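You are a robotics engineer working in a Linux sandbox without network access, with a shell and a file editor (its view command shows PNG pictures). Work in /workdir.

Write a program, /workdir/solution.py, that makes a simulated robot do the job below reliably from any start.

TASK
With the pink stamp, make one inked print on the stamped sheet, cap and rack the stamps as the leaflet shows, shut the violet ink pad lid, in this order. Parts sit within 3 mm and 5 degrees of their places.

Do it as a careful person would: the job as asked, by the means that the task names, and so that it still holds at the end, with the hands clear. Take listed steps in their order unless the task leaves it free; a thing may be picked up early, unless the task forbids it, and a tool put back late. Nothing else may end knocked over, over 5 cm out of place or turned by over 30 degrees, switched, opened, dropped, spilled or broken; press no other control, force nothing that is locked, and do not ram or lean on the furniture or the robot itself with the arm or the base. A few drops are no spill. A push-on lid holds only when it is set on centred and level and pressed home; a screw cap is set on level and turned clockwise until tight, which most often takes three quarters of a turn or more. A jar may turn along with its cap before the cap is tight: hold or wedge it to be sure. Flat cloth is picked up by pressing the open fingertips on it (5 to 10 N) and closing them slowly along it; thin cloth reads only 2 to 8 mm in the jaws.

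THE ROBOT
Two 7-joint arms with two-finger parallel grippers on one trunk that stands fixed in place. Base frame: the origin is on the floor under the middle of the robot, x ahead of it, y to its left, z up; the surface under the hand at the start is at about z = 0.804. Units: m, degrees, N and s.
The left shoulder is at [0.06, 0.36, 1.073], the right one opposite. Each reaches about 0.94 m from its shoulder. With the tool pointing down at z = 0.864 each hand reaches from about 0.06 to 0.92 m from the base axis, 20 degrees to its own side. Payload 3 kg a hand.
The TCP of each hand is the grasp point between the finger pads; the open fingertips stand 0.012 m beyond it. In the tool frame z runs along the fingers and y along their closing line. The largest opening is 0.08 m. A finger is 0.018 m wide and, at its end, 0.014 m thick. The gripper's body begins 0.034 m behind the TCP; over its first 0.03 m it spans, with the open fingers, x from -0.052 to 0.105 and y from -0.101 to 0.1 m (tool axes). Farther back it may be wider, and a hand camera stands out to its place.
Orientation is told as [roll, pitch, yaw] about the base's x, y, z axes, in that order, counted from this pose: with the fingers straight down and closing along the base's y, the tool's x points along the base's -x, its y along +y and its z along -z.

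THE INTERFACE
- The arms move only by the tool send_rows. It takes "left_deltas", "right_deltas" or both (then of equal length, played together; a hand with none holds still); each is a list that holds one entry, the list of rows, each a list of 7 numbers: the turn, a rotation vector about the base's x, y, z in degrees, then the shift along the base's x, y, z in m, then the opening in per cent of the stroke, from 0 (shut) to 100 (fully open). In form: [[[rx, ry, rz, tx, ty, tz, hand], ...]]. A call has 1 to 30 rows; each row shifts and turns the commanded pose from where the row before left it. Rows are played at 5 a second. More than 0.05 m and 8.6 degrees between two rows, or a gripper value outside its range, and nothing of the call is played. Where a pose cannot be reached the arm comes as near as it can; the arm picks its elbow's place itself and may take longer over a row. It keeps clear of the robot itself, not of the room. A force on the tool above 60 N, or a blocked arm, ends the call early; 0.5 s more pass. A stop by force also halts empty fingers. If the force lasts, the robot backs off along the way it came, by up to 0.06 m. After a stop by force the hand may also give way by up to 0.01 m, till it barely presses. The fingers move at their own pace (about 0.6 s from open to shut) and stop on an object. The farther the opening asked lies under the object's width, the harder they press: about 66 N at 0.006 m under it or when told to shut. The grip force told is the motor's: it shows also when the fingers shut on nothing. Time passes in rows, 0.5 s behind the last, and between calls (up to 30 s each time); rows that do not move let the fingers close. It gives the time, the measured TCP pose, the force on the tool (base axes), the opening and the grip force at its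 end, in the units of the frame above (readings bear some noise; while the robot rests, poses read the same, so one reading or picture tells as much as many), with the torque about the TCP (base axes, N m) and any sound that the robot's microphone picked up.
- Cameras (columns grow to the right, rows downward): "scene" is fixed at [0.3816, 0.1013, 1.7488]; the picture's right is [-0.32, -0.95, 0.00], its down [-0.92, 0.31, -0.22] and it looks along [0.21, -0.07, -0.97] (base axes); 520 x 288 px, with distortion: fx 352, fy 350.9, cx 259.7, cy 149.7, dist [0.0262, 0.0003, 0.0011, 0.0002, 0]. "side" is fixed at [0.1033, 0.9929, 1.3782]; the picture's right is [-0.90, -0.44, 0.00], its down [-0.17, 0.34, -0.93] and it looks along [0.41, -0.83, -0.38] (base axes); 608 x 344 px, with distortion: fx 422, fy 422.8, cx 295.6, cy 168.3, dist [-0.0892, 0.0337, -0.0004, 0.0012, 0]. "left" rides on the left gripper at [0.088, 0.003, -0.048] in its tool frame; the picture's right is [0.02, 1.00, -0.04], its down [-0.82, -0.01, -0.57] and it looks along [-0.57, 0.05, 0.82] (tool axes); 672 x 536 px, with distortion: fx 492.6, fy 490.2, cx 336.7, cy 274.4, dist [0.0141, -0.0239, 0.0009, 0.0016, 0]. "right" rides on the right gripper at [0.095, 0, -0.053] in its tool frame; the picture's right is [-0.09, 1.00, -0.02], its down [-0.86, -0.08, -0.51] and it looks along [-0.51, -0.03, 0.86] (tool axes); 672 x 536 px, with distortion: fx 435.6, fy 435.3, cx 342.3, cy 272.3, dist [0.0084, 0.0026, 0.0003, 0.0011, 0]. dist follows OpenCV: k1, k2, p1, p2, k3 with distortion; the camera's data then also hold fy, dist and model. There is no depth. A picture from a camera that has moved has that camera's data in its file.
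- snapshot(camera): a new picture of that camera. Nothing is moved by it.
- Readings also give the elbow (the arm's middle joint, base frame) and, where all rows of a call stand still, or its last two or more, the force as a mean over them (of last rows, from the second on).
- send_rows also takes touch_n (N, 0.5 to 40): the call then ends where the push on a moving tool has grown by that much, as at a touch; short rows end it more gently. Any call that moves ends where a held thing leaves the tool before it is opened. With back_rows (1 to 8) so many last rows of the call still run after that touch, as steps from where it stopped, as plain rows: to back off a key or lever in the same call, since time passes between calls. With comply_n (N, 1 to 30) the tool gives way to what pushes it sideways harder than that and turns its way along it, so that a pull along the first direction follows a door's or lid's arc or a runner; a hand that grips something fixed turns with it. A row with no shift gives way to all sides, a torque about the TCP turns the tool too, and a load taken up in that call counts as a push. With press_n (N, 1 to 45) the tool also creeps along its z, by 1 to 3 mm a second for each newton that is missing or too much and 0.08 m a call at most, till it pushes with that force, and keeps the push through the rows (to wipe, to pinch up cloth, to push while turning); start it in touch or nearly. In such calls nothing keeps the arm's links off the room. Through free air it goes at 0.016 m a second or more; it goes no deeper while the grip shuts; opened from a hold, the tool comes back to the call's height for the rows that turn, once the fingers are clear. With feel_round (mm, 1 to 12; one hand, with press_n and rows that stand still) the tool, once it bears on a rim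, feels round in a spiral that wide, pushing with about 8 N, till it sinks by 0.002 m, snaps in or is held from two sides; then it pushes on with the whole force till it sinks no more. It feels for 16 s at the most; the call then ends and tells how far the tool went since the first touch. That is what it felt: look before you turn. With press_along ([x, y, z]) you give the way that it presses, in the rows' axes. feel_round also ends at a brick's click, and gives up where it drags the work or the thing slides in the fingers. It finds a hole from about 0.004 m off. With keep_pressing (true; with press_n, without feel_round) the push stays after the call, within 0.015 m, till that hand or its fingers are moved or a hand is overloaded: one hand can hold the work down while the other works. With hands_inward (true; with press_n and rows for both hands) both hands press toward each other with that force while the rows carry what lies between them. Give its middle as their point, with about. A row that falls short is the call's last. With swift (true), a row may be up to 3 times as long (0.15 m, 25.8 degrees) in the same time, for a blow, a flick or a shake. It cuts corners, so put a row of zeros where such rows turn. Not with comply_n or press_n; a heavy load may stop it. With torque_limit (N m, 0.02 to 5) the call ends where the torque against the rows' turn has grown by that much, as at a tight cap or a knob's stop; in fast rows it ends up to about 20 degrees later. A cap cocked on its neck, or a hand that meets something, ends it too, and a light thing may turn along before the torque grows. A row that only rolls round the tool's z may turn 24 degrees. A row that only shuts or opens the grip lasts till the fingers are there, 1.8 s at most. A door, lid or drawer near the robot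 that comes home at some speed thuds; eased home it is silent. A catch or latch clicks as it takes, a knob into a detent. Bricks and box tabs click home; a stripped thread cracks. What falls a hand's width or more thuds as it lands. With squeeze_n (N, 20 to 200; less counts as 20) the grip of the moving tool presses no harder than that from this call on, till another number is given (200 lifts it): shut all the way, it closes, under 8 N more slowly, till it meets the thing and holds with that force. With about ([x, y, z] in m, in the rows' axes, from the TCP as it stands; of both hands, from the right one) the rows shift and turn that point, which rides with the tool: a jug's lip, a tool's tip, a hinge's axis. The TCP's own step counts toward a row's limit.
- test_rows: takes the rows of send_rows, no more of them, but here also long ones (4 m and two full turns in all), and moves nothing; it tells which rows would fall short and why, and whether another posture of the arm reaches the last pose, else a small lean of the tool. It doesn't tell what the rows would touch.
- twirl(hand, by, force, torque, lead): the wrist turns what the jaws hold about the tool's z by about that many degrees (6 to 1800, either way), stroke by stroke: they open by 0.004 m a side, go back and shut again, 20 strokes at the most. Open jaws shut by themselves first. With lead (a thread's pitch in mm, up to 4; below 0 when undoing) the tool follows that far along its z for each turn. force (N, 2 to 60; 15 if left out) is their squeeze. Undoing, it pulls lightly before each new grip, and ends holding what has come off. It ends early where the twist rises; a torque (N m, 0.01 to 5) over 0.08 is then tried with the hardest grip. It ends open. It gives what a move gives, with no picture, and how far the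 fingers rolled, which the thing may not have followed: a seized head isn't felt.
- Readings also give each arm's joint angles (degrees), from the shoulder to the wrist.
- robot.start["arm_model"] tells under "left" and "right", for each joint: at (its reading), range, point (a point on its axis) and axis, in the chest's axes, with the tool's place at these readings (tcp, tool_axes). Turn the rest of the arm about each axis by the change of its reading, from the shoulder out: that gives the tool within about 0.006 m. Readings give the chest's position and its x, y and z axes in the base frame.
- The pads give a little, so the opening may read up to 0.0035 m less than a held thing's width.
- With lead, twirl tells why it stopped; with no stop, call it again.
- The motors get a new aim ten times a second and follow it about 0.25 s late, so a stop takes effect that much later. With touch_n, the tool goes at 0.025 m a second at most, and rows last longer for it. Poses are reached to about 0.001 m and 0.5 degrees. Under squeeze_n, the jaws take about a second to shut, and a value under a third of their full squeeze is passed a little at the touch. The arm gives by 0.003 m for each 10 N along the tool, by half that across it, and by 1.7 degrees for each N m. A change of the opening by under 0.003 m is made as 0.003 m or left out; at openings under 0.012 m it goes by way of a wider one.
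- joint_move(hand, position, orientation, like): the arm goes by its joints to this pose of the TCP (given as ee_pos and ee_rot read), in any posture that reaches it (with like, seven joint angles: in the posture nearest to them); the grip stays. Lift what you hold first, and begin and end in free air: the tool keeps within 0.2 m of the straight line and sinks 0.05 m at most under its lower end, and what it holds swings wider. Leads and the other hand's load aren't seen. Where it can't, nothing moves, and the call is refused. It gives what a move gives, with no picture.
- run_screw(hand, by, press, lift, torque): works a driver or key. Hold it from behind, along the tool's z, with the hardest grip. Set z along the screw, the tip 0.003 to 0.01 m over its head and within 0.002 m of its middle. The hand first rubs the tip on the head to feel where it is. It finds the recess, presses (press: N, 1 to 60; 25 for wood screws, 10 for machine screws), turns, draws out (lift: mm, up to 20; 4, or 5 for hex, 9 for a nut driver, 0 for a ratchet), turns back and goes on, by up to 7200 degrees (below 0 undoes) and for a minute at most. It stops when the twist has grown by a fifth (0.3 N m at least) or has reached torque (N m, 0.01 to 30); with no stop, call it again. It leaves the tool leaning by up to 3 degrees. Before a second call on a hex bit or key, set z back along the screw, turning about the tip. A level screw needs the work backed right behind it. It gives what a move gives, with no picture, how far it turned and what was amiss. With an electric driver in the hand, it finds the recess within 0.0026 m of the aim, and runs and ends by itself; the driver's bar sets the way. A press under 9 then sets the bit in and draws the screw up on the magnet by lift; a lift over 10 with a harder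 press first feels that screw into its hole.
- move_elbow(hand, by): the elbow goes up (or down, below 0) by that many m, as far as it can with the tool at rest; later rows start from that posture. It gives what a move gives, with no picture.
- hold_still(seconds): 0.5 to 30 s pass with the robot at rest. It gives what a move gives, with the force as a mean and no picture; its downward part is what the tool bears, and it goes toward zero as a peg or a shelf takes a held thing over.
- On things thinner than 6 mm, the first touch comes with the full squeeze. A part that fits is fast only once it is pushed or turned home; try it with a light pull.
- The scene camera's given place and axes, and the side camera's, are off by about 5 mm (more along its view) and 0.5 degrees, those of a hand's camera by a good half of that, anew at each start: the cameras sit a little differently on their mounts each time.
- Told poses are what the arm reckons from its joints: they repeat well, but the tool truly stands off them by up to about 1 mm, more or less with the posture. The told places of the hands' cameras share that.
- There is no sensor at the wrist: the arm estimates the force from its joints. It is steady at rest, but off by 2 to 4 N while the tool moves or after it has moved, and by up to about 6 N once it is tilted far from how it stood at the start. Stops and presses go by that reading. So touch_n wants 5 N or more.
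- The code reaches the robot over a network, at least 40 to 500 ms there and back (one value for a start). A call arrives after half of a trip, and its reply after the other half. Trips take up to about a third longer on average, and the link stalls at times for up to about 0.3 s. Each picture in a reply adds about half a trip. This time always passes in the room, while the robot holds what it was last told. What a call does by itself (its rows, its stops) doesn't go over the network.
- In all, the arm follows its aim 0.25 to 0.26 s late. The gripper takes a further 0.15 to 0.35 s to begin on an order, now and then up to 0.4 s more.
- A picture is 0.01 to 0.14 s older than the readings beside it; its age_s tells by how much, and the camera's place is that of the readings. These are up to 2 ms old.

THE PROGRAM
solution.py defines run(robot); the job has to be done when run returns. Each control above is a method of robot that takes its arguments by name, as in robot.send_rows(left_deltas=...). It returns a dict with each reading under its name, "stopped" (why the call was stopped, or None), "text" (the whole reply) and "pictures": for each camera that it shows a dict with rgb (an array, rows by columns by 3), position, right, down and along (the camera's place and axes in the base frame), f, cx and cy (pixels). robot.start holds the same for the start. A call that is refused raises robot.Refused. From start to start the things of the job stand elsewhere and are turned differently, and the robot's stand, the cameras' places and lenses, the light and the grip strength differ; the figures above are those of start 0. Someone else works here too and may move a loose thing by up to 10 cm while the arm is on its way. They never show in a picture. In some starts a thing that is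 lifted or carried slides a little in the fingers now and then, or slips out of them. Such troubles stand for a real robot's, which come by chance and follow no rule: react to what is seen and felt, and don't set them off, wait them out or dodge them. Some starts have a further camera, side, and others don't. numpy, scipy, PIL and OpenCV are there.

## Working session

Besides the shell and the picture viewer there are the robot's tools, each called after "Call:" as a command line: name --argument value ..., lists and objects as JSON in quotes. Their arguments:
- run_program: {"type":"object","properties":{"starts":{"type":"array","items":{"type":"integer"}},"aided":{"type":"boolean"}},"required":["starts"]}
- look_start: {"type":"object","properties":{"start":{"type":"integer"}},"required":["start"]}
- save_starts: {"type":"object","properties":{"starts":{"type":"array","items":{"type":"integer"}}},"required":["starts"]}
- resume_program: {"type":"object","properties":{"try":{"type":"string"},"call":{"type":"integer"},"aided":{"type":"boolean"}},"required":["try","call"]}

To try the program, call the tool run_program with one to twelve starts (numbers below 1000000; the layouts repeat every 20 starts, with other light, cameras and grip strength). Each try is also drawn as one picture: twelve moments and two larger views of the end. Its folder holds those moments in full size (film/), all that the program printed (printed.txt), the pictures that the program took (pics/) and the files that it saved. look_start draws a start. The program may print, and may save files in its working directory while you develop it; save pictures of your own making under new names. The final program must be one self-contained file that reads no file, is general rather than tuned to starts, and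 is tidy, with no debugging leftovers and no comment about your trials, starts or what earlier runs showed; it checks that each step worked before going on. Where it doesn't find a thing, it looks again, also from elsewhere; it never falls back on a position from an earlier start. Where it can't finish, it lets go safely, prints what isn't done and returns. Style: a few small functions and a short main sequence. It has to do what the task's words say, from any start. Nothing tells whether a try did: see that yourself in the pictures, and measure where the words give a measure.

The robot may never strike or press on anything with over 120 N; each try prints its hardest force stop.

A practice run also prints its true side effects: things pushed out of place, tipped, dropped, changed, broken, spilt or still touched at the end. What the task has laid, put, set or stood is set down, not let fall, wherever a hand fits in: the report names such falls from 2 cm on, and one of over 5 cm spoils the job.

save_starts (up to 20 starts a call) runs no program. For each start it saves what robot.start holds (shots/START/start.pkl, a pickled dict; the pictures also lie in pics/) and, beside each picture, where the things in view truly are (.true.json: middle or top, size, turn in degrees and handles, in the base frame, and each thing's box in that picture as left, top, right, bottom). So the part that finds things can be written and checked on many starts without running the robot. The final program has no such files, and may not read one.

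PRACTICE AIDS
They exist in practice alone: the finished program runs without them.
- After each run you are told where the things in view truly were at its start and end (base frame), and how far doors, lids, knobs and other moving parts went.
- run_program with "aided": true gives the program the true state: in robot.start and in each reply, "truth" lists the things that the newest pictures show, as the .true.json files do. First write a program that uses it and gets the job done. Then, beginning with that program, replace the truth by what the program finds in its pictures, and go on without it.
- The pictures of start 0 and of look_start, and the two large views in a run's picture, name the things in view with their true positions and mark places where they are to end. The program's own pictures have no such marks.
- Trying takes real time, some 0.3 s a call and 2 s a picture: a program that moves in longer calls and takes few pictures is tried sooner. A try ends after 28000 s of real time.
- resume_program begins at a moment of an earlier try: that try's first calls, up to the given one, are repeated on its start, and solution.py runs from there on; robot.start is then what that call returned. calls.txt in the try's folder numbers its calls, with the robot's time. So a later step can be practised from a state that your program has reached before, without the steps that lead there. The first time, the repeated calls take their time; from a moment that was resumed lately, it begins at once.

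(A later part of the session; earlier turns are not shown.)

```bash
cd /workdir && cat src/e_hand.py src/z_debug.py dev/build.py dev/sub.py
```

```text
# ---------------------------------------------------------------- the hands

TIP = 12.3 * MM                             # fingertips beyond the TCP
CLEAR = 62 * MM                             # height over the table that clears the racked stamps
UPRIGHT_REACH, LEANING_REACH = 0.775, 0.82  # from the shoulder, with the tool upright and leaning out


class Trouble(Exception):
    """A step did not go as planned."""


def need(found, what):
    if found is None:
        raise Trouble(f"cannot find {what}")
    return found


def level_distance(a, b):
    return np.linalg.norm(a[:2] - b[:2])


def heard(reply, sound):
    return any(sound in line for line in reply["text"].splitlines() if "heard" in line)


class Hand:
    """One arm with its gripper and camera. Poses are (position, rotation from pointing straight down)."""

    def __init__(self, desk, side):
        self.desk, self.side = desk, side
        self.sign = 1 if side == "left" else -1
        self.shoulder = np.array(desk.robot.start["arm_model"][side]["point"][0])
        self.aim, self.opening_asked = self.pose, 0.08
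        self.load = self.hold = None            # (shape, colour), and its pose in the hand's axes
        self.mount, self.palette = np.zeros(6), None
        view = View(desk.robot.start["pictures"][side])
        self.eye, self.gaze = self.aim[1].inv().apply([view.pos - self.aim[0], view.axes[:, 2]])

    @property
    def other(self):
        return next(hand for hand in self.desk.hands if hand is not self)

    @property
    def pose(self):
        return np.array(self.desk.reading[self.side + "_ee_pos"]), euler(*self.desk.reading[self.side + "_ee_rot"])

    @property
    def opening(self):
        return self.desk.reading[self.side + "_opening"]

    @property
    def load_pose(self):
        place, rot = self.pose
        return place + rot.apply(self.hold[0]), rot * self.hold[1]

    @property
    def load_end(self):
        return lower_end(self.load[0], self.load_pose)

    def distance(self, place):
        return level_distance(place, self.shoulder)

    def heading(self, place):
        """A yaw halfway between straight ahead and straight away from the shoulder."""
        return np.degrees(np.arctan2(*(place - self.shoulder)[1::-1])) / 2

    def send(self, steps, **options):
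        rows = [[*map(float, step), self.opening_asked / 0.0008] for step in steps]
        reply = self.desk.reading = self.desk.robot.send_rows(**{self.side + "_deltas": [rows]}, **options)
        for step in steps:
            self.aim = self.aim[0] + step[3:], Rot.from_rotvec(step[:3], degrees=True) * self.aim[1]
        if reply["stopped"] or "press_n" in options:
            self.aim = self.pose
        if DEBUG: note(self, reply)
        for hand in self.desk.hands:
            if hand.load and hand.opening < 6 * MM:
                hand.load = None
                raise Trouble(f"the {hand.side} hand lost what it held")
        if reply["stopped"] and "touch_n" not in options:
            raise Trouble(f"the {self.side} arm was stopped: {reply['stopped']}")
        return reply

    def wait(self, rows=2, **options):
        return self.send(np.zeros((rows, 6)), **options)

    def grip(self, opening, **options):
        self.opening_asked = opening
        return self.wait(1, **options)

    def move(self, *poses, step=0.045, rest=0, **options):
        """Go through the poses along straight lines."""
        steps, (place, rot) = [], self.aim
        for next_place, next_rot in poses:
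            whole = np.r_[(next_rot * rot.inv()).as_rotvec(degrees=True), next_place - place]
            count = int(max(np.linalg.norm(whole[:3]) / 8, np.linalg.norm(whole[3:]) / step)) + 1
            steps += [whole / count] * count
            place, rot = next_place, next_rot
        steps += [np.zeros(6)] * rest
        for first in range(0, len(steps), 30):
            reply = self.send(steps[first:first + 30], **options)
            if reply["stopped"]:
                break
        return reply

    def shift(self, by, **options):
        return self.move((self.aim[0] + by, self.aim[1]), **options)

    def reach(self, *poses, within=MM):
        """Go through the poses and correct till the readings show the last one."""
        place, rot = poses[-1]
        for _ in range(4):
            self.move(*poses, rest=2)
            if np.linalg.norm(place - self.pose[0]) > 3 * MM:
                self.wait(3)
            miss = np.linalg.norm(place - self.pose[0])
            if DEBUG and miss > 3 * MM: print("   short", self.side, place.round(3), (self.pose[0] - place).round(4))
            if miss < within and (rot * self.pose[1].inv()).magnitude() < np.radians(1):
                return
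            self.aim, poses = self.pose, poses[-1:]
        if miss > within + 2 * MM:
            raise Trouble(f"the {self.side} hand cannot reach {place.round(3)}")

    def over(self, pose):
        """The pose, raised if need be till fingers and load clear everything on the table."""
        hanging = max(TIP, np.linalg.norm(self.load_end - self.pose[0])) if self.load else TIP
        return np.r_[pose[0][:2], max(pose[0][2], self.desk.top + CLEAR + hanging)], pose[1]

    def park(self):
        pose = np.array([0.43, 0.36 * self.sign, self.desk.top + 0.11]), euler()
        if level_distance(self.aim[0], pose[0]) > 0.03:
            self.reach(self.over(self.aim), pose, within=0.02)

    def travel(self, pose, within=MM):
        """Get the other arm out of the way, then go up, across and down to the pose."""
        self.other.park()
        self.reach(self.over(self.aim), self.over(pose), pose, within=within)

    def look(self):
        picture = self.desk.robot.snapshot(camera=self.side)["pictures"][self.side]
        if DEBUG: return record(self, View(picture, self.mount, self.palette))
        return View(picture, self.mount, self.palette)

    def look_at(self, place, distance, pitch=0, yaw=0):
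        rot = euler(0, pitch, yaw)
        self.travel((np.r_[place[:2], self.desk.top] - rot.apply(self.eye + distance * self.gaze), rot), 0.02)
        return self.look()

    def fit_load(self, view):
        """Where the load is, as either hand's picture shows it."""
        axes = self.pose[1].as_matrix().T
        for scope in (1, 2.5):
            pose, support = fit([view], self.load[0], self.load_pose, 2 * MM * scope * axes,
                                [axes[0], 2.5 * scope ** 2 * axes[1]])
            if DEBUG: show("load", view, self.load[0], pose, support, self)
            if support > 0.38:
                return pose
        raise Trouble(f"cannot make out what the {self.side} hand holds")

    def gauge(self):
        """Take a picture and measure in it how the load sits in the fingers."""
        view = self.look()
        (place, rot), (centre, turn) = self.pose, self.fit_load(view)
        self.hold = rot.inv().apply(centre - place), rot.inv() * turn
        return view

    def carrying(self, end, rot):
        """The hand's pose that puts the load's lower end there, and its axis along the rotation's z."""
        rot = rot * Rot.align_vectors([Z], [self.hold[1].apply(Z)])[0]
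        return end - rot.apply(lower_end(self.load[0], self.hold)), rot

    def release(self):
        """Open the fingers and draw them back off the load."""
        self.load = None
        self.grip(self.opening + 0.02)
        self.shift(self.aim[1].apply(0.035 * Z), step=0.008)


def lower_end(shape, pose):
    return pose[0] - pose[1].apply(shape.half * Z)


class Desk:
    """The robot and what it has learnt about the table in this run."""

    def __init__(self, robot):
        self.robot, self.reading = robot, robot.start
        self.top = NOMINAL_TOP
        self.leaflet = self.stand = self.labels = self.pad = self.blank = None
        self.parts = {}                         # (shape, colour): pose when last seen
        self.hands = [Hand(self, "right"), Hand(self, "left")]

    def nearest_hand(self, *places):
        return min(self.hands, key=lambda hand: max(map(hand.distance, places)))

    def holder(self, part):
        return next((hand for hand in self.hands if hand.load == part), None)


DEBUG = True
import builtins, pickle
LOG = []
SHOTS = []
META = []
def print(*a):
    t = " ".join(map(str, a))
    if __name__ == "sol": return builtins.print(t)
    open("log.txt", "a").write(t + "\n")
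    if ":" in t[:16] and not t.startswith(" ") or t.startswith("PRINT"): builtins.print(t[:110])
def note(hand, r):
    e = [l[:90] for l in r["text"].split("\n") if l and not l.startswith(("left", "right", "chest", "time_s", "stops so far"))]
    if e: print("      t", r["time_s"], hand.side, r[hand.side + "_ee_pos"], r[hand.side + "_opening"], r[hand.side + "_ft_force"], e)
def record(hand, view):
    d = hand.desk
    META.append(dict(side=hand.side, mount=hand.mount.copy(), palette=hand.palette, top=d.top, leaflet=d.leaflet, stand=d.stand, pad=d.pad, labels=d.labels,
                     read={k: v for k, v in d.reading.items() if k not in ("pictures", "text", "arm_model")}))
    pickle.dump(META, open("meta.pkl", "wb"))
    view.index = len(META) - 1
    print("      look", view.index, hand.side, "t", d.reading["time_s"])
    return view
def show(tag, v, w, p, support, hand=None):
    rel = ""
    if hand:
        q = hand.pose[1].inv()
        rel = "%s %s o%.1f" % ((q.apply(p[0] - hand.pose[0]) * 1e3).round(1), np.degrees(q.apply(p[1].apply(Z))[:2]).round(1), hand.opening * 1e3)
    print("     ", tag, v.index, p[0].round(4), "s %.2f" % support, rel)
    A = v.project(p[0] + p[1].apply(w(v, p)[0])); size = 160
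    c = (A.max(0) + A.min(0)) / 2; k = size / 1.4 / (A.max(0) - A.min(0)).max()
    im = cv2.warpAffine(v.rgb[:, :, ::-1].copy(), np.array([[-k, 0, size / 2 + k * c[0]], [0, -k, size / 2 + k * c[1]]]), (size, size))
    im = (255 * (im / 255.) ** .7).astype(np.uint8)
    for q in (c - A) * k + size / 2: cv2.circle(im, (int(q[0] + .5), int(q[1] + .5)), 0, (0, 0, 255), -1)
    cv2.putText(im, "%s %d %.2f" % (tag[:6], v.index, support), (2, 11), 0, .4, (0, 255, 255))
    SHOTS.append(im)
    ims = SHOTS + [im * 0] * (-len(SHOTS) % 12)
    cv2.imwrite("fits.jpg", np.vstack([np.hstack(ims[i:i + 12]) for i in range(0, len(ims), 12)]))
import glob,sys
open(sys.argv[1] if len(sys.argv)>1 else '/workdir/dev/sol.py','w').write(''.join(open(f).read() for f in sorted(glob.glob('/workdir/src/*.py'))))
def sub(f,*pairs):
    s=open('/workdir/src/'+f).read()
    for a,b in pairs:
        assert a in s,(f,a); s=s.replace(a,b)
    open('/workdir/src/'+f,'w').write(s)
```

```bash
cd /workdir && cat src/f_job.py
```

```text
# ---------------------------------------------------------------- looking round

# x, y to the hand's own side, distance, pitch, yaw toward the hand's own side
SURVEY = [(0.66, 0.26, 0.42, 5, 0), (0.64, 0.02, 0.32, 0, 55), (0.67, 0.0, 0.28, -18, -10),
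          (0.66, 0.02, 0.32, -10, -65), (0.60, 0.04, 0.42, 14, 0)]
SEARCH = [(0.60, 0.04, 0.38, 14, 0), (0.62, 0.27, 0.38, 10, 0), (0.45, 0.10, 0.36, 22, 0),
          (0.48, 0.36, 0.36, 20, 0), (0.72, 0.10, 0.30, 12, -30)]
MIDDLE = np.array([0.47, 0.0, 0.0])         # where both hands reach with ease


def wide_view(hand, x, y, distance, pitch, yaw):
    return hand.look_at(np.array([x, y * hand.sign]), distance, pitch, yaw * hand.sign)


def feel_table(hand, view):
    """The table's height, by touching a bare place with the fingertips."""
    place = find_bare(view, hand.desk, MIDDLE + 0.05 * hand.sign * Y)
    hand.opening_asked = 0.02
    hand.travel((place + (TIP + 0.01) * Z, euler()))
    if not hand.shift(-0.02 * Z, step=1.2 * MM, touch_n=6)["stopped"]:
        raise Trouble("the table is not where the pictures put it")
    return hand.pose[0][2] - TIP


def survey(desk):
    """Calibrate both hand cameras and find the table, leaflet, stand, pad and sheet."""
    views, points, tops = {}, [], {}
    for hand in desk.hands:
        hand.mount, hand.opening_asked = np.zeros(6), 0.08
        views[hand] = [wide_view(hand, *where) for where in SURVEY]
        hand.palette = palette_of(views[hand])
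        for view in views[hand]:
            view.palette = hand.palette
        hand.mount, desk.top, seen = calibrate(views[hand])
        tops[hand] = desk.top, feel_table(hand, views[hand][-1])
        points.append(seen)
    if DEBUG: print("tops", np.round(list(tops.values()), 4))
    if np.ptp(list(tops.values())) > 7 * MM:
        raise Trouble("pictures and touch disagree about the table's height")
    desk.top = np.mean([felt for _, felt in tops.values()])
    for hand in desk.hands:
        hand.mount[:3] += (desk.top - tops[hand][0]) * views[hand][0].axes[2]
        for view in views[hand]:
            view.remount(hand.mount)
    views = sum(views.values(), [])
    desk.leaflet = leaflet_plane(np.concatenate(points), desk.top)
    desk.stand, desk.labels = search(desk, find_stand, "the stand", views)
    desk.pad = search(desk, find_pad, "the violet pad", views)[0]
    desk.blank = search(desk, find_blank, "the stamped sheet", views)


def search(desk, finder, what, views=()):
    """What the finder makes of the given pictures, or else of new ones from other places."""
    found = finder(views, desk) if views else None
    for where, hand in itertools.product(SEARCH, sorted(desk.hands, key=lambda hand: abs(hand.aim[0][1]))):
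        if found is None:
            found = finder([wide_view(hand, *where)], desk)
    return need(found, what)


def locate(desk, part):
    """The pose of a loose part: as last seen, or else as found by looking round."""
    def finder(views, desk):
        for other in itertools.product((STAMP, CAP), COLOURS):
            pose = other != part and other not in desk.parts and find_part(views[0], desk, *other, fallen_too=False)
            if pose and not desk.holder(other):
                desk.parts[other] = pose
        return find_part(views[0], desk, *part)

    if part not in desk.parts:
        desk.parts[part] = search(desk, finder, f"the {part[1]} {part[0].name}")
    return desk.parts[part]


# ---------------------------------------------------------------- picking up and putting down

def lean_for(hand, *places):
    """How far the tool has to lean outward to reach all these places."""
    return np.clip((max(map(hand.distance, places)) - UPRIGHT_REACH) / 0.0032, 0, 14)


def inspect(hand, part):
    """Look closely at a loose part. Returns the picture; raises Trouble if the part is not as last seen."""
    before = locate(hand.desk, part)
    view = hand.look_at(before[0], 0.19, -lean_for(hand, before[0]), hand.heading(before[0]))
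    del hand.desk.parts[part]
    pose = need(find_part(view, hand.desk, *part, before[0], 0.15), f"the {part[1]} {part[0].name} where it was")
    hand.desk.parts[part] = pose
    if level_distance(pose[0], before[0]) > 0.015 or pose[1].apply(Z) @ before[1].apply(Z) < 0.8:
        raise Trouble(f"the {part[1]} {part[0].name} lies differently now")
    return view


def close_on(hand, part, grasp):
    """Come down on a part, making sure on the way that it is still there, and lift it."""
    desk, shape = hand.desk, part[0]
    pose = desk.parts.pop(part)
    hand.opening_asked = 0.038
    hand.travel((grasp[0] + 0.045 * Z, grasp[1]))
    hand.move((grasp[0] + 0.02 * Z, grasp[1]), step=5 * MM, rest=1, touch_n=9)
    view = hand.look()
    now, support = fit([view], shape, pose, np.diag([2, 2, 0.3]) * MM)
    if DEBUG: show("near", view, shape, now, support)
    if support < 0.5:
        raise Trouble(f"the {part[1]} {shape.name} is no longer under the hand")
    place = grasp[0] + (now[0] - pose[0]) * [1, 1, 0]
    hand.move((place + 0.015 * Z, grasp[1]), (place, grasp[1]), step=3 * MM, rest=1, touch_n=9)
    if np.linalg.norm(hand.pose[0] - place) > 3 * MM:
        raise Trouble("the fingers met something on their way down")
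    hand.grip(0, squeeze_n=200)
    hand.load = part
    hand.hold = hand.pose[1].inv().apply(now[0] - hand.pose[0]) * [1, 0, 1], hand.pose[1].inv() * now[1]
    hand.move(hand.over(hand.aim), step=0.015, rest=1)
    hand.gauge()


def pick(hand, part, *destinations):
    """Take a standing stamp by its knob or a cap by its wall, leaning enough to reach the destinations."""
    desk, shape = hand.desk, part[0]
    view = inspect(hand, part)
    place = desk.parts[part][0]
    lean = lean_for(hand, place, *destinations)
    rot = euler(0, -lean, free_yaw(view, desk, place, hand.heading(place)))
    if shape is CAP:
        grasp = np.r_[place[:2], desk.top + (6 + 0.12 * lean) * MM] + rot.apply(8 * MM * Z)
    else:
        grasp = np.r_[place[:2], desk.top + 2 * shape.half - MM] + rot.apply(4 * MM * Z)
    if DEBUG: print("pick", hand.side, part[1], shape.name, place.round(4), rot.as_euler("xyz", degrees=True).round())
    close_on(hand, part, (grasp, rot))


def touch_down(hand, place, rot):
    """Lower the load gently till it bears on the surface at about this place."""
    hand.travel(hand.carrying(place + 7 * MM * Z, rot))
    if not hand.shift(-0.016 * Z, step=1.2 * MM, touch_n=6)["stopped"]:
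        raise Trouble("the load did not meet the surface")


def put_down(hand):
    """Stand the load on a bare place that both hands reach."""
    desk, part = hand.desk, hand.load
    place = find_bare(hand.look_at(MIDDLE, 0.22), desk, MIDDLE)
    hand.gauge()
    touch_down(hand, place, euler())
    desk.parts[part] = place + part[0].half * Z, euler()
    hand.release()


def bring_in_reach(hand, part):
    """See to it that a loose part stands where this hand can take it."""
    place = locate(hand.desk, part)[0]
    if hand.distance(place) > LEANING_REACH - 0.015 and hand.other.distance(place) < hand.distance(place):
        if hand.other.load:
            put_down(hand.other)
        pick(hand.other, part)
        put_down(hand.other)


def fetch(hand, part, *destinations):
    """Get the part into this hand, from wherever it is."""
    if hand.load == part:
        return
    if hand.other.load == part:
        put_down(hand.other)
    if hand.load:
        put_down(hand)
    bring_in_reach(hand, part)
    pick(hand, part, *[place for place in destinations if hand.distance(place) < LEANING_REACH + 0.01])


# ---------------------------------------------------------------- the print

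def dab(hand, place, force):
    """Press the held stamp flat on a surface, once."""
    touch_down(hand, place, euler(yaw=hand.heading(place)))
    hand.wait(5, press_n=force)
    hand.shift(0.02 * Z, step=0.007)


def hover(hand, place):
    """Hold the load over a place and take a picture of both."""
    hand.travel(hand.over(hand.carrying(place, euler(yaw=hand.heading(place)))))
    return hand.gauge()


def ink_share(view, place):
    """The share of a stamp-sized patch of paper that is darker than the paper round it."""
    light = tint_at(view, level_grid(place[:2] - 0.013, place[:2] + 0.013, 0.4 * MM, place[2]))[0][..., 0]
    return np.mean(light < cv2.morphologyEx(light, cv2.MORPH_CLOSE, np.ones((13, 13))) - 0.15)


def make_print(desk):
    stamp = STAMP, "pink"
    hand = desk.nearest_hand(desk.pad[0], desk.blank)
    if not hand.load:
        bring_in_reach(hand.other, (CAP, "pink"))
    fetch(hand, stamp, desk.pad[0], desk.blank, hole_for(desk, "pink"))
    for _ in range(3):
        felt = placed(desk.pad, -30 * Y)
        desk.pad = search(desk, find_pad, "the violet pad", [hover(hand, felt)])[0]
        if level_distance(felt, placed(desk.pad, -30 * Y)) < 0.01:
            break
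    dab(hand, placed(desk.pad, -30 * Y + Z), 12)
    for _ in range(3):
        view = hover(hand, desk.blank)
        patch = level_grid(desk.blank[:2] - 0.018, desk.blank[:2] + 0.018, MM, desk.top)
        if DEBUG: print("clean", paper_and_ink([view], patch)[0].mean(), ink_share(view, desk.blank), desk.blank)
        if paper_and_ink([view], patch)[0].mean() > 0.97:
            break
        desk.blank = search(desk, find_blank, "the stamped sheet", [hand.look_at(desk.blank, 0.3)])
    dab(hand, desk.blank, 14)
    hand.reach(hand.over(hand.aim))
    share = ink_share(hand.look(), desk.blank)
    if DEBUG: print("PRINT", share.round(3))
    if share < 0.02:
        raise Trouble("the stamp left no print")


# ---------------------------------------------------------------- capping and racking

def hole_for(desk, colour):
    return placed(desk.stand, HOLES[desk.labels.index(colour)])


def lower_into(hand, mouth, find_mouth):
    """Lower the load into an upward mouth, lining the two up in the same pictures. Returns the last reply."""
    rot, bias = euler(yaw=hand.heading(mouth)), np.zeros(3)
    mouth = find_mouth(hover(hand, mouth))
    for _ in range(5):
        for _ in range(4):
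            hand.reach(hand.carrying(mouth + 4 * MM * Z - bias, rot), within=0.4 * MM)
            mouth = find_mouth(hand.gauge())
            if DEBUG: print("   over mouth", ((hand.load_end + bias - mouth) * 1e3).round(2))
            if level_distance(hand.load_end + bias, mouth) < 0.4 * MM:
                break
        reply = hand.shift(-0.018 * Z, step=MM, touch_n=6)
        if DEBUG: print("   lowered", ((hand.load_end + bias - mouth) * 1e3).round(2))
        if (hand.load_end + bias - mouth)[2] < -3 * MM:
            return reply
        view = hand.gauge()                     # resting on the rim: both are at one height, which fixes the depth
        mouth, sight = find_mouth(view), hand.load_end - view.pos
        bias = sight * (mouth - hand.load_end)[2] / sight[2]
        hand.shift(6 * MM * Z)
    raise Trouble("the stamp keeps catching on the rim")


def press_home(hand, reply, sound):
    """Press harder and harder till the catch is heard."""
    for force in (12, 20, 30, 42):
        if heard(reply, sound):
            break
        reply = hand.wait(6, press_n=force)
    return heard(reply, sound)


def misalignment(stamp_hand, cap_hand):
    """From the die to the cap's mouth; each camera measures across its own line of sight."""
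    views = stamp_hand.gauge(), cap_hand.gauge()
    gaps = np.array([lower_end(CAP, cap_hand.fit_load(views[0])) - stamp_hand.load_end,
                     cap_hand.load_end - lower_end(STAMP, stamp_hand.fit_load(views[1]))])
    across = [unit(np.cross(Y, cap_hand.load_end - view.pos)) for view in views]
    return np.linalg.solve([*across, Y], [across[0] @ gaps[0], across[1] @ gaps[1], gaps[:, 1].mean()])


def face_each_other(hand, twist, place):
    """Turn the hand level so that its load points at the other hand, with its end at this place."""
    side = hand.sign * Y
    level = euler(-90 * hand.sign)
    pose = hand.carrying(place, euler(pitch=twist) * level)
    hand.reach((pose[0] + 0.12 * side, euler(-30 * hand.sign)), (pose[0] + 0.08 * side, level),
               (pose[0] + 0.05 * side, pose[1]), pose)


def turn_down(hand):
    """Draw a level hand back to its own side and point it down again."""
    if hand.aim[1].apply(Z)[2] < 0.8:
        place = hand.aim[0] + 0.07 * hand.sign * Y
        hand.reach((place, hand.aim[1]), (place + 0.04 * hand.sign * Y, euler(-70 * hand.sign)),
                   (place + 0.08 * hand.sign * Y, euler()), within=0.02)


def cap_in_the_air(stamp_hand, cap_hand):
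    """Press the stamp into the cap that the other hand holds."""
    meeting, toward = MIDDLE + (stamp_hand.desk.top + 0.16) * Z, cap_hand.sign * Y
    stamp_hand.park()
    face_each_other(cap_hand, 90, meeting)
    face_each_other(stamp_hand, 0, meeting - 0.02 * toward)
    for _ in range(5):
        for _ in range(4):
            gap = misalignment(stamp_hand, cap_hand)
            if DEBUG: print("   gap", (gap * 1e3).round(2))
            rim = stamp_hand.pose[0] + gap
            if np.hypot(gap[0], gap[2]) < 0.8 * MM:
                break
            stamp_hand.reach((rim - 0.018 * toward, stamp_hand.aim[1]))
        stamp_hand.reach((rim - 3 * MM * toward, stamp_hand.aim[1]), within=0.3 * MM)
        reply = stamp_hand.shift(0.018 * toward, step=MM, touch_n=7)
        if DEBUG: print("   pushed", ((stamp_hand.pose[0] - rim) * 1e3).round(2), stamp_hand.desk.reading[cap_hand.side + "_ft_force"])
        entered = (stamp_hand.load_end - cap_hand.load_end) @ toward > 2.5 * MM
        if (entered or heard(reply, "snap")) and press_home(stamp_hand, reply, "snap"):
            return
        stamp_hand.shift(-0.024 * toward, step=0.005, rest=2)
    raise Trouble("the cap does not click on")


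def cap_on_the_table(hand, cap):
    """Press the stamp into a cap that lies with its mouth up."""
    def find_mouth(view):
        pose = need(find_part(view, hand.desk, *cap, place, 0.02), "the cap where it was")
        return pose[0] + (CAP.half + 0.4 * MM) * Z

    place = hand.desk.parts.pop(cap)[0]
    if not press_home(hand, lower_into(hand, place, find_mouth), "snap"):
        raise Trouble("the cap does not click on")


def cap_stamp(desk, colour):
    stamp, cap, hole = (STAMP, colour), (CAP, colour), hole_for(desk, colour)
    hand = desk.holder(stamp) or desk.holder(cap) and desk.holder(cap).other or min(desk.hands, key=lambda hand: max(
        hand.distance(hole), hand.distance(locate(desk, stamp)[0]), hand.other.distance(locate(desk, cap)[0])))
    mouth_up = not desk.holder(cap) and locate(desk, cap)[1].apply(Z)[2] < -0.5
    if not desk.holder(cap):
        bring_in_reach(hand if mouth_up else hand.other, cap)
    fetch(hand, stamp, hole)
    if mouth_up:
        cap_on_the_table(hand, cap)
    else:
        fetch(hand.other, cap)
        cap_in_the_air(hand, hand.other)
        hand.other.release()
    hand.load, hand.hold = (CAPPED, colour), (placed(hand.hold, -1.3 * Z), hand.hold[1])
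    turn_down(hand.other)
    turn_down(hand)


def track_stand(desk, view):
    pose, support = fit([view], STAND, desk.stand, np.diag([2, 2, 1]) * MM, [1.5 * Z])
    if DEBUG: show("stand", view, STAND, pose, support)
    if support < 0.35:
        desk.stand, desk.labels = search(desk, find_stand, "the stand")
        raise Trouble("the stand was not where it had been")
    desk.stand = pose


def is_racked(desk, view, colour):
    seat = hole_for(desk, colour) + (CAPPED.half - 8.4 * MM) * Z
    pose, support = fit([view], CAPPED, (seat, euler()), np.diag([1, 1, 0.5]) * MM, [2 * X, 2 * Y])
    if DEBUG: show("racked %s" % ((pose[0] - seat) * 1e3).round(1), view, CAPPED, pose, support)
    return support > 0.45 and level_distance(pose[0], seat) < 2.5 * MM and pose[1].magnitude() < np.radians(5)


def rack_stamp(desk, colour):
    def find_mouth(view):
        track_stand(desk, view)
        return hole_for(desk, colour)

    part, hole = (CAPPED, colour), hole_for(desk, colour)
    hand = desk.holder(part)
    if hand and (hand.distance(hole) - UPRIGHT_REACH) / 0.0032 > 4 + np.degrees(hand.hold[1].apply(Z)[0]):
        put_down(hand)
    hand = desk.holder(part) or desk.nearest_hand(hole)
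    fetch(hand, part, hole)
    lower_into(hand, hole, find_mouth)
    hand.release()
    view = hand.look()
    track_stand(desk, view)
    if not is_racked(desk, view, colour):
        raise Trouble(f"the {colour} stamp does not stand in its hole")


# ---------------------------------------------------------------- the lid

def watch_lid(hand):
    """Find the pad anew from two sides; returns how far its lid stands open."""
    desk = hand.desk
    yaw = (desk.pad[1] * euler(yaw=90)).as_euler("xyz", degrees=True)[2]
    views = [hand.look_at(desk.pad[0], 0.23, -5, 0.6 * yaw + turn) for turn in (-30, 30)]
    pad, angle = search(desk, find_pad, "the violet pad", views)
    hinge = pad[1].apply(X)
    lid, support = fit(views, LID, (pad[0], pad[1] * euler(180 - angle)), np.diag([2, 2, 0.3]) * MM, [Z, 4 * hinge])
    if DEBUG: show("lid %s" % angle, views[0], LID, lid, support), show("lid", views[1], LID, lid, support)
    if support < 0.4:
        desk.pad = pad
        raise Trouble("cannot make out the lid")
    yaw, _, raised = lid[1].as_euler("ZYX", degrees=True)
    desk.pad = lid[0], euler(yaw=yaw)
    return 180 - raised


def on_lid(desk, angle, point, lean, corner):
    """The hand's pose that puts a corner of its fingertips on a point of the lid (both in mm)."""
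    rot = desk.pad[1] * euler(lean) * euler(yaw=90)
    return placed((desk.pad[0], desk.pad[1] * euler(180 - angle)), point) - rot.apply([corner * MM, 0, -TIP]), rot


def lift_lid(hand, angle):
    """Pinch the lid's side wall and swing it up as far as the hand can turn along with it."""
    offset = min(192 - angle, 66)               # from the lid's turn to the hand's lean
    last = 180 - offset - (26 if offset < 45 else 36)
    depth = 3 + 4 * np.sin(np.radians(2 * offset))

    def pinching(angle, height=-depth):
        return on_lid(hand.desk, angle, [43.7, 45, height], 180 - angle - offset, 8)

    hand.opening_asked = 0.016
    hand.travel(pinching(angle, 9))
    hand.move(pinching(angle), step=2.5 * MM, touch_n=8)
    hand.grip(0, squeeze_n=30)
    hand.move(*map(pinching, np.linspace(angle, last, 14)), touch_n=15)
    hand.grip(0.016)
    hand.move(pinching(last, 9), step=0.006)


def push_lid_shut(hand, angle):
    """Push the lid down from behind with shut fingers, and press it till it clicks."""
    def pushing(angle, height=-5.5):
        return on_lid(hand.desk, angle, [0, 42 + angle / 20, height], 0, -7)

    hand.opening_asked = 0
    hand.travel(pushing(angle, -14))
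    hand.move(*map(pushing, np.linspace(angle, 12, 16)), touch_n=20)
    reply = hand.shift(-0.02 * Z, step=1.5 * MM, touch_n=8)
    if DEBUG: print("   lid touch", (hand.pose[0][2] - TIP - hand.desk.top).round(4))
    clicked = press_home(hand, reply, "click")
    hand.shift(0.04 * Z, step=0.01)
    return clicked


def shut_lid(desk):
    hand = desk.nearest_hand(desk.pad[0])
    for _ in range(6):
        angle = watch_lid(hand)
        if DEBUG: print("lid", round(angle, 1), desk.pad[0].round(4))
        if angle > 92:
            lift_lid(hand, angle)
        elif push_lid_shut(hand, angle):
            return
    raise Trouble("the lid does not shut")


# ---------------------------------------------------------------- the job

def attempt(desk, step, *arguments):
    """Do a step, starting it afresh when something goes wrong. Returns whether it got done."""
    for tries in range(7):
        try:
            for hand in desk.hands if tries else ():
                hand.wait(4)
                hand.aim = hand.pose
                turn_down(hand)
                hand.move(hand.over(hand.aim), step=0.015)
            step(desk, *arguments)
            return True
        except (Trouble, desk.robot.Refused) as trouble:
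            print(f"{step.__name__}: {trouble}")
    return False


def clear_hands(desk):
    for hand in desk.hands:
        if hand.load:
            put_down(hand)
    for hand in desk.hands:
        hand.park()


def run(robot):
    desk = Desk(robot)
    steps = [(survey,), (make_print,)]
    steps += [(step, colour) for colour in COLOURS for step in (cap_stamp, rack_stamp)] + [(shut_lid,)]
    while steps and attempt(desk, *steps[0]):
        steps.pop(0)
    attempt(desk, clear_hands)
    for step, *arguments in steps:
        print("not done:", step.__name__, *arguments)
```

```bash
cd /workdir && ls runs/010_start0 runs/010_start0/film && cat runs/010_start0/log.txt | cut -c1-260 | head -120
```

```text
runs/010_start0:
calls.txt
film
film.png
fits.jpg
log.txt
meta.pkl
pics
printed.txt
solution.py

runs/010_start0/film:
00_0s.png
01_26s.png
02_57s.png
03_82s.png
04_110s.png
05_135s.png
06_172s.png
07_205s.png
08_256s.png
09_307s.png
10_388s.png
11_446s.png
      look 0 right t 4.8
      look 1 right t 8.0
      look 2 right t 11.7
      look 3 right t 14.9
      look 4 right t 18.6
      t 29.8 right [0.4695, -0.0491, 0.8168] 0.0204 [-0.5, 0.6, 0.6] ['stopped in row 13 (right hand): the force on the tool changed by as much as was asked; the']
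      look 5 left t 35.7
      look 6 left t 39.1
      look 7 left t 42.8
      look 8 left t 46.0
      look 9 left t 49.7
      t 61.2 left [0.4701, 0.0497, 0.817] 0.0203 [-0.7, -0.3, 0.5] ['stopped in row 11 (left hand): the force on the tool changed by as much as was asked; the ']
tops [[0.8052 0.8045]
 [0.8053 0.8047]]
   stand 8 0.9
   pad 0.6 0.09040491282939911 0.06577447801828384
   lid [(np.int64(30), np.float64(0.22946501321558108)), (np.int64(172), np.float64(0.5207239121294784))]
   blank [   0    0 1261] 72.0
      look 10 left t 67.6
   seed pink False [0.62  0.034 0.817] [0.615 0.032 0.821] 0.84
   seed teal False [0.648 0.14  0.817] [0.644 0.137 0.821] 0.75
   seed cream False [0.594 0.2   0.817] [0.591 0.197 0.821] 0.34
   seed cream False [0.632 0.086 0.817] [0.629 0.085 0.821] 0.84
   seed teal False [0.648 0.14  0.817] [0.647 0.139 0.81 ] 0.73
   seed teal False [0.556 0.046 0.817] [0.553 0.045 0.811] 0.84
   gape 0.13 0.84
   seed cream False [0.594 0.2   0.817] [0.594 0.2   0.811] 0.94
   gape 0.12 0.94
   seed pink False [0.62  0.034 0.817] [0.618 0.033 0.809] 0.82
   seed pink False [0.56  0.134 0.817] [0.558 0.133 0.811] 0.95
   gape 0.09 0.95
      look 11 right t 75.8
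   seed pink False [0.618 0.034 0.817] [0.614 0.032 0.821] 0.92
pick right pink stamp [0.614  0.0316 0.8213] [ -0. -14.  18.]
      look 12 right t 82.1
      near 12 [0.6139 0.0317 0.8207] s 0.81 
      t 88.3 right [0.613, 0.0309, 0.9004] 0.0 [0.1, 0.1, -2.4] ['stopped in row 6 (right hand): the held thing left the tool; the commanded pose is now the']
make_print: the right hand lost what it held
      look 13 right t 95.6
   seed pink False [0.558 0.132 0.817] [0.555 0.13  0.821] 0.34
   seed pink False [0.614 0.07  0.817] [0.615 0.066 0.82 ] 0.16
   seed pink False [0.71  0.18  0.817] [0.711 0.19  0.821] 0.1
   seed pink False [0.758 0.156 0.817] [0.756 0.157 0.821] 0.06
   seed pink False [0.746 0.11  0.817] [0.745 0.112 0.821] 0.2
   seed pink True [0.558 0.132 0.817] [0.558 0.139 0.816] 0.25
   seed pink True [0.614 0.07  0.817] [0.609 0.069 0.815] 0.4
   seed pink True [0.71  0.18  0.817] [0.703 0.167 0.815] 0.36
      look 14 left t 104.7
   seed pink False [0.56  0.134 0.817] [0.555 0.13  0.821] 0.39
   seed pink False [0.616 0.07  0.817] [0.61  0.067 0.821] 0.14
   seed pink False [0.71  0.18  0.817] [0.705 0.18  0.82 ] 0.07
   seed pink False [0.758 0.156 0.817] [0.756 0.156 0.82 ] 0.06
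   seed pink False [0.748 0.118 0.817] [0.741 0.118 0.82 ] 0.1
   seed pink True [0.56  0.134 0.817] [0.559 0.132 0.816] 0.23
   seed pink True [0.616 0.07  0.817] [0.61  0.069 0.816] 0.49
   seed pink True [0.71  0.18  0.817] [0.707 0.166 0.816] 0.34
      look 15 right t 113.2
      look 16 left t 118.8
   seed pink False [0.558 0.138 0.817] [0.554 0.138 0.82 ] 0.34
   seed pink False [0.616 0.07  0.817] [0.61  0.073 0.821] 0.14
   seed pink False [0.756 0.148 0.817] [0.756 0.15  0.82 ] 0.15
   seed pink False [0.746 0.11  0.817] [0.742 0.108 0.82 ] 0.12
   seed pink False [0.722 0.02  0.817] [0.734 0.021 0.821] 0.09
   seed pink True [0.558 0.138 0.817] [0.558 0.137 0.816] 0.24
   seed pink True [0.616 0.07  0.817] [0.609 0.07  0.816] 0.5
   seed pink True [0.756 0.148 0.817] [0.741 0.137 0.816] 0.39
      look 17 right t 127.2
   seed pink False [0.556 0.13  0.817] [0.553 0.125 0.82 ] 0.25
   seed pink False [0.614 0.07  0.817] [0.603 0.073 0.82 ] 0.23
   seed pink True [0.556 0.13  0.817] [0.558 0.141 0.816] 0.31
   seed pink True [0.614 0.07  0.817] [0.608 0.069 0.816] 0.46
      look 18 left t 135.0
   seed pink False [0.556 0.134 0.817] [0.554 0.133 0.821] 0.33
   seed pink False [0.616 0.07  0.817] [0.598 0.072 0.82 ] 0.22
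   seed pink True [0.556 0.134 0.817] [0.565 0.143 0.816] 0.26
   seed pink True [0.616 0.07  0.817] [0.609 0.069 0.816] 0.6
      look 19 right t 143.4
   seed pink False [0.558 0.132 0.817] [0.555 0.13  0.821] 0.23
   seed pink False [0.614 0.07  0.817] [0.612 0.081 0.821] 0.15
   seed pink False [0.71  0.18  0.817] [0.714 0.173 0.821] 0.12
   seed pink True [0.558 0.132 0.817] [0.555 0.139 0.816] 0.23
   seed pink True [0.614 0.07  0.817] [0.608 0.069 0.817] 0.62
pick right pink stamp [0.6084 0.0689 0.8166] [  0. -14.   4.]
      look 20 right t 150.1
      near 20 [0.6083 0.0692 0.8162] s 0.71 
make_print: the right hand lost what it held
      look 21 right t 163.4
   seed pink False [0.558 0.132 0.817] [0.555 0.129 0.821] 0.34
   seed pink False [0.614 0.072 0.817] [0.616 0.068 0.82 ] 0.16
   seed pink False [0.71  0.18  0.817] [0.722 0.195 0.821] 0.16
   seed pink False [0.758 0.156 0.817] [0.756 0.157 0.82 ] 0.04
   seed pink False [0.746 0.11  0.817] [0.744 0.108 0.82 ] 0.11
   seed pink True [0.558 0.132 0.817] [0.561 0.138 0.816] 0.25
   seed pink True [0.614 0.072 0.817] [0.609 0.071 0.816] 0.53
   seed pink True [0.71  0.18  0.817] [0.704 0.166 0.815] 0.37
      look 22 left t 172.3
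   seed pink False [0.558 0.134 0.817] [0.555 0.13  0.821] 0.38
   seed pink False [0.616 0.072 0.817] [0.616 0.069 0.82 ] 0.14
   seed pink False [0.71  0.18  0.817] [0.705 0.179 0.82 ] 0.1
   seed pink False [0.758 0.156 0.817] [0.756 0.157 0.82 ] 0.06
   seed pink False [0.748 0.17  0.817] [0.74  0.171 0.82 ] 0.11
   seed pink True [0.558 0.134 0.817] [0.558 0.131 0.816] 0.24
   seed pink True [0.616 0.072 0.817] [0.61  0.071 0.816] 0.48
   seed pink True [0.71  0.18  0.817] [0.706 0.166 0.816] 0.33
      look 23 right t 180.5
      look 24 left t 186.1
   seed pink False [0.558 0.138 0.817] [0.555 0.138 0.82 ] 0.33
   seed pink False [0.618 0.072 0.817] [0.611 0.074 0.821] 0.14
   seed pink False [0.746 0.11  0.817] [0.737 0.107 0.82 ] 0.14
   seed pink False [0.756 0.148 0.817] [0.756 0.15  0.82 ] 0.11
   seed pink False [0.722 0.02  0.817] [0.736 0.023 0.821] 0.09
   seed pink True [0.558 0.138 0.817] [0.563 0.13  0.817] 0.23
   seed pink True [0.618 0.072 0.817] [0.61  0.071 0.816] 0.5
   seed pink True [0.746 0.11  0.817] [0.738 0.128 0.815] 0.4
      look 25 right t 193.7
   seed pink False [0.556 0.13  0.817] [0.552 0.126 0.82 ] 0.26
   seed pink False [0.614 0.072 0.817] [0.62  0.07  0.821] 0.15
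   seed pink True [0.556 0.13  0.817] [0.559 0.14  0.816] 0.33
   seed pink True [0.614 0.072 0.817] [0.609 0.071 0.816] 0.45
      look 26 left t 201.2
```

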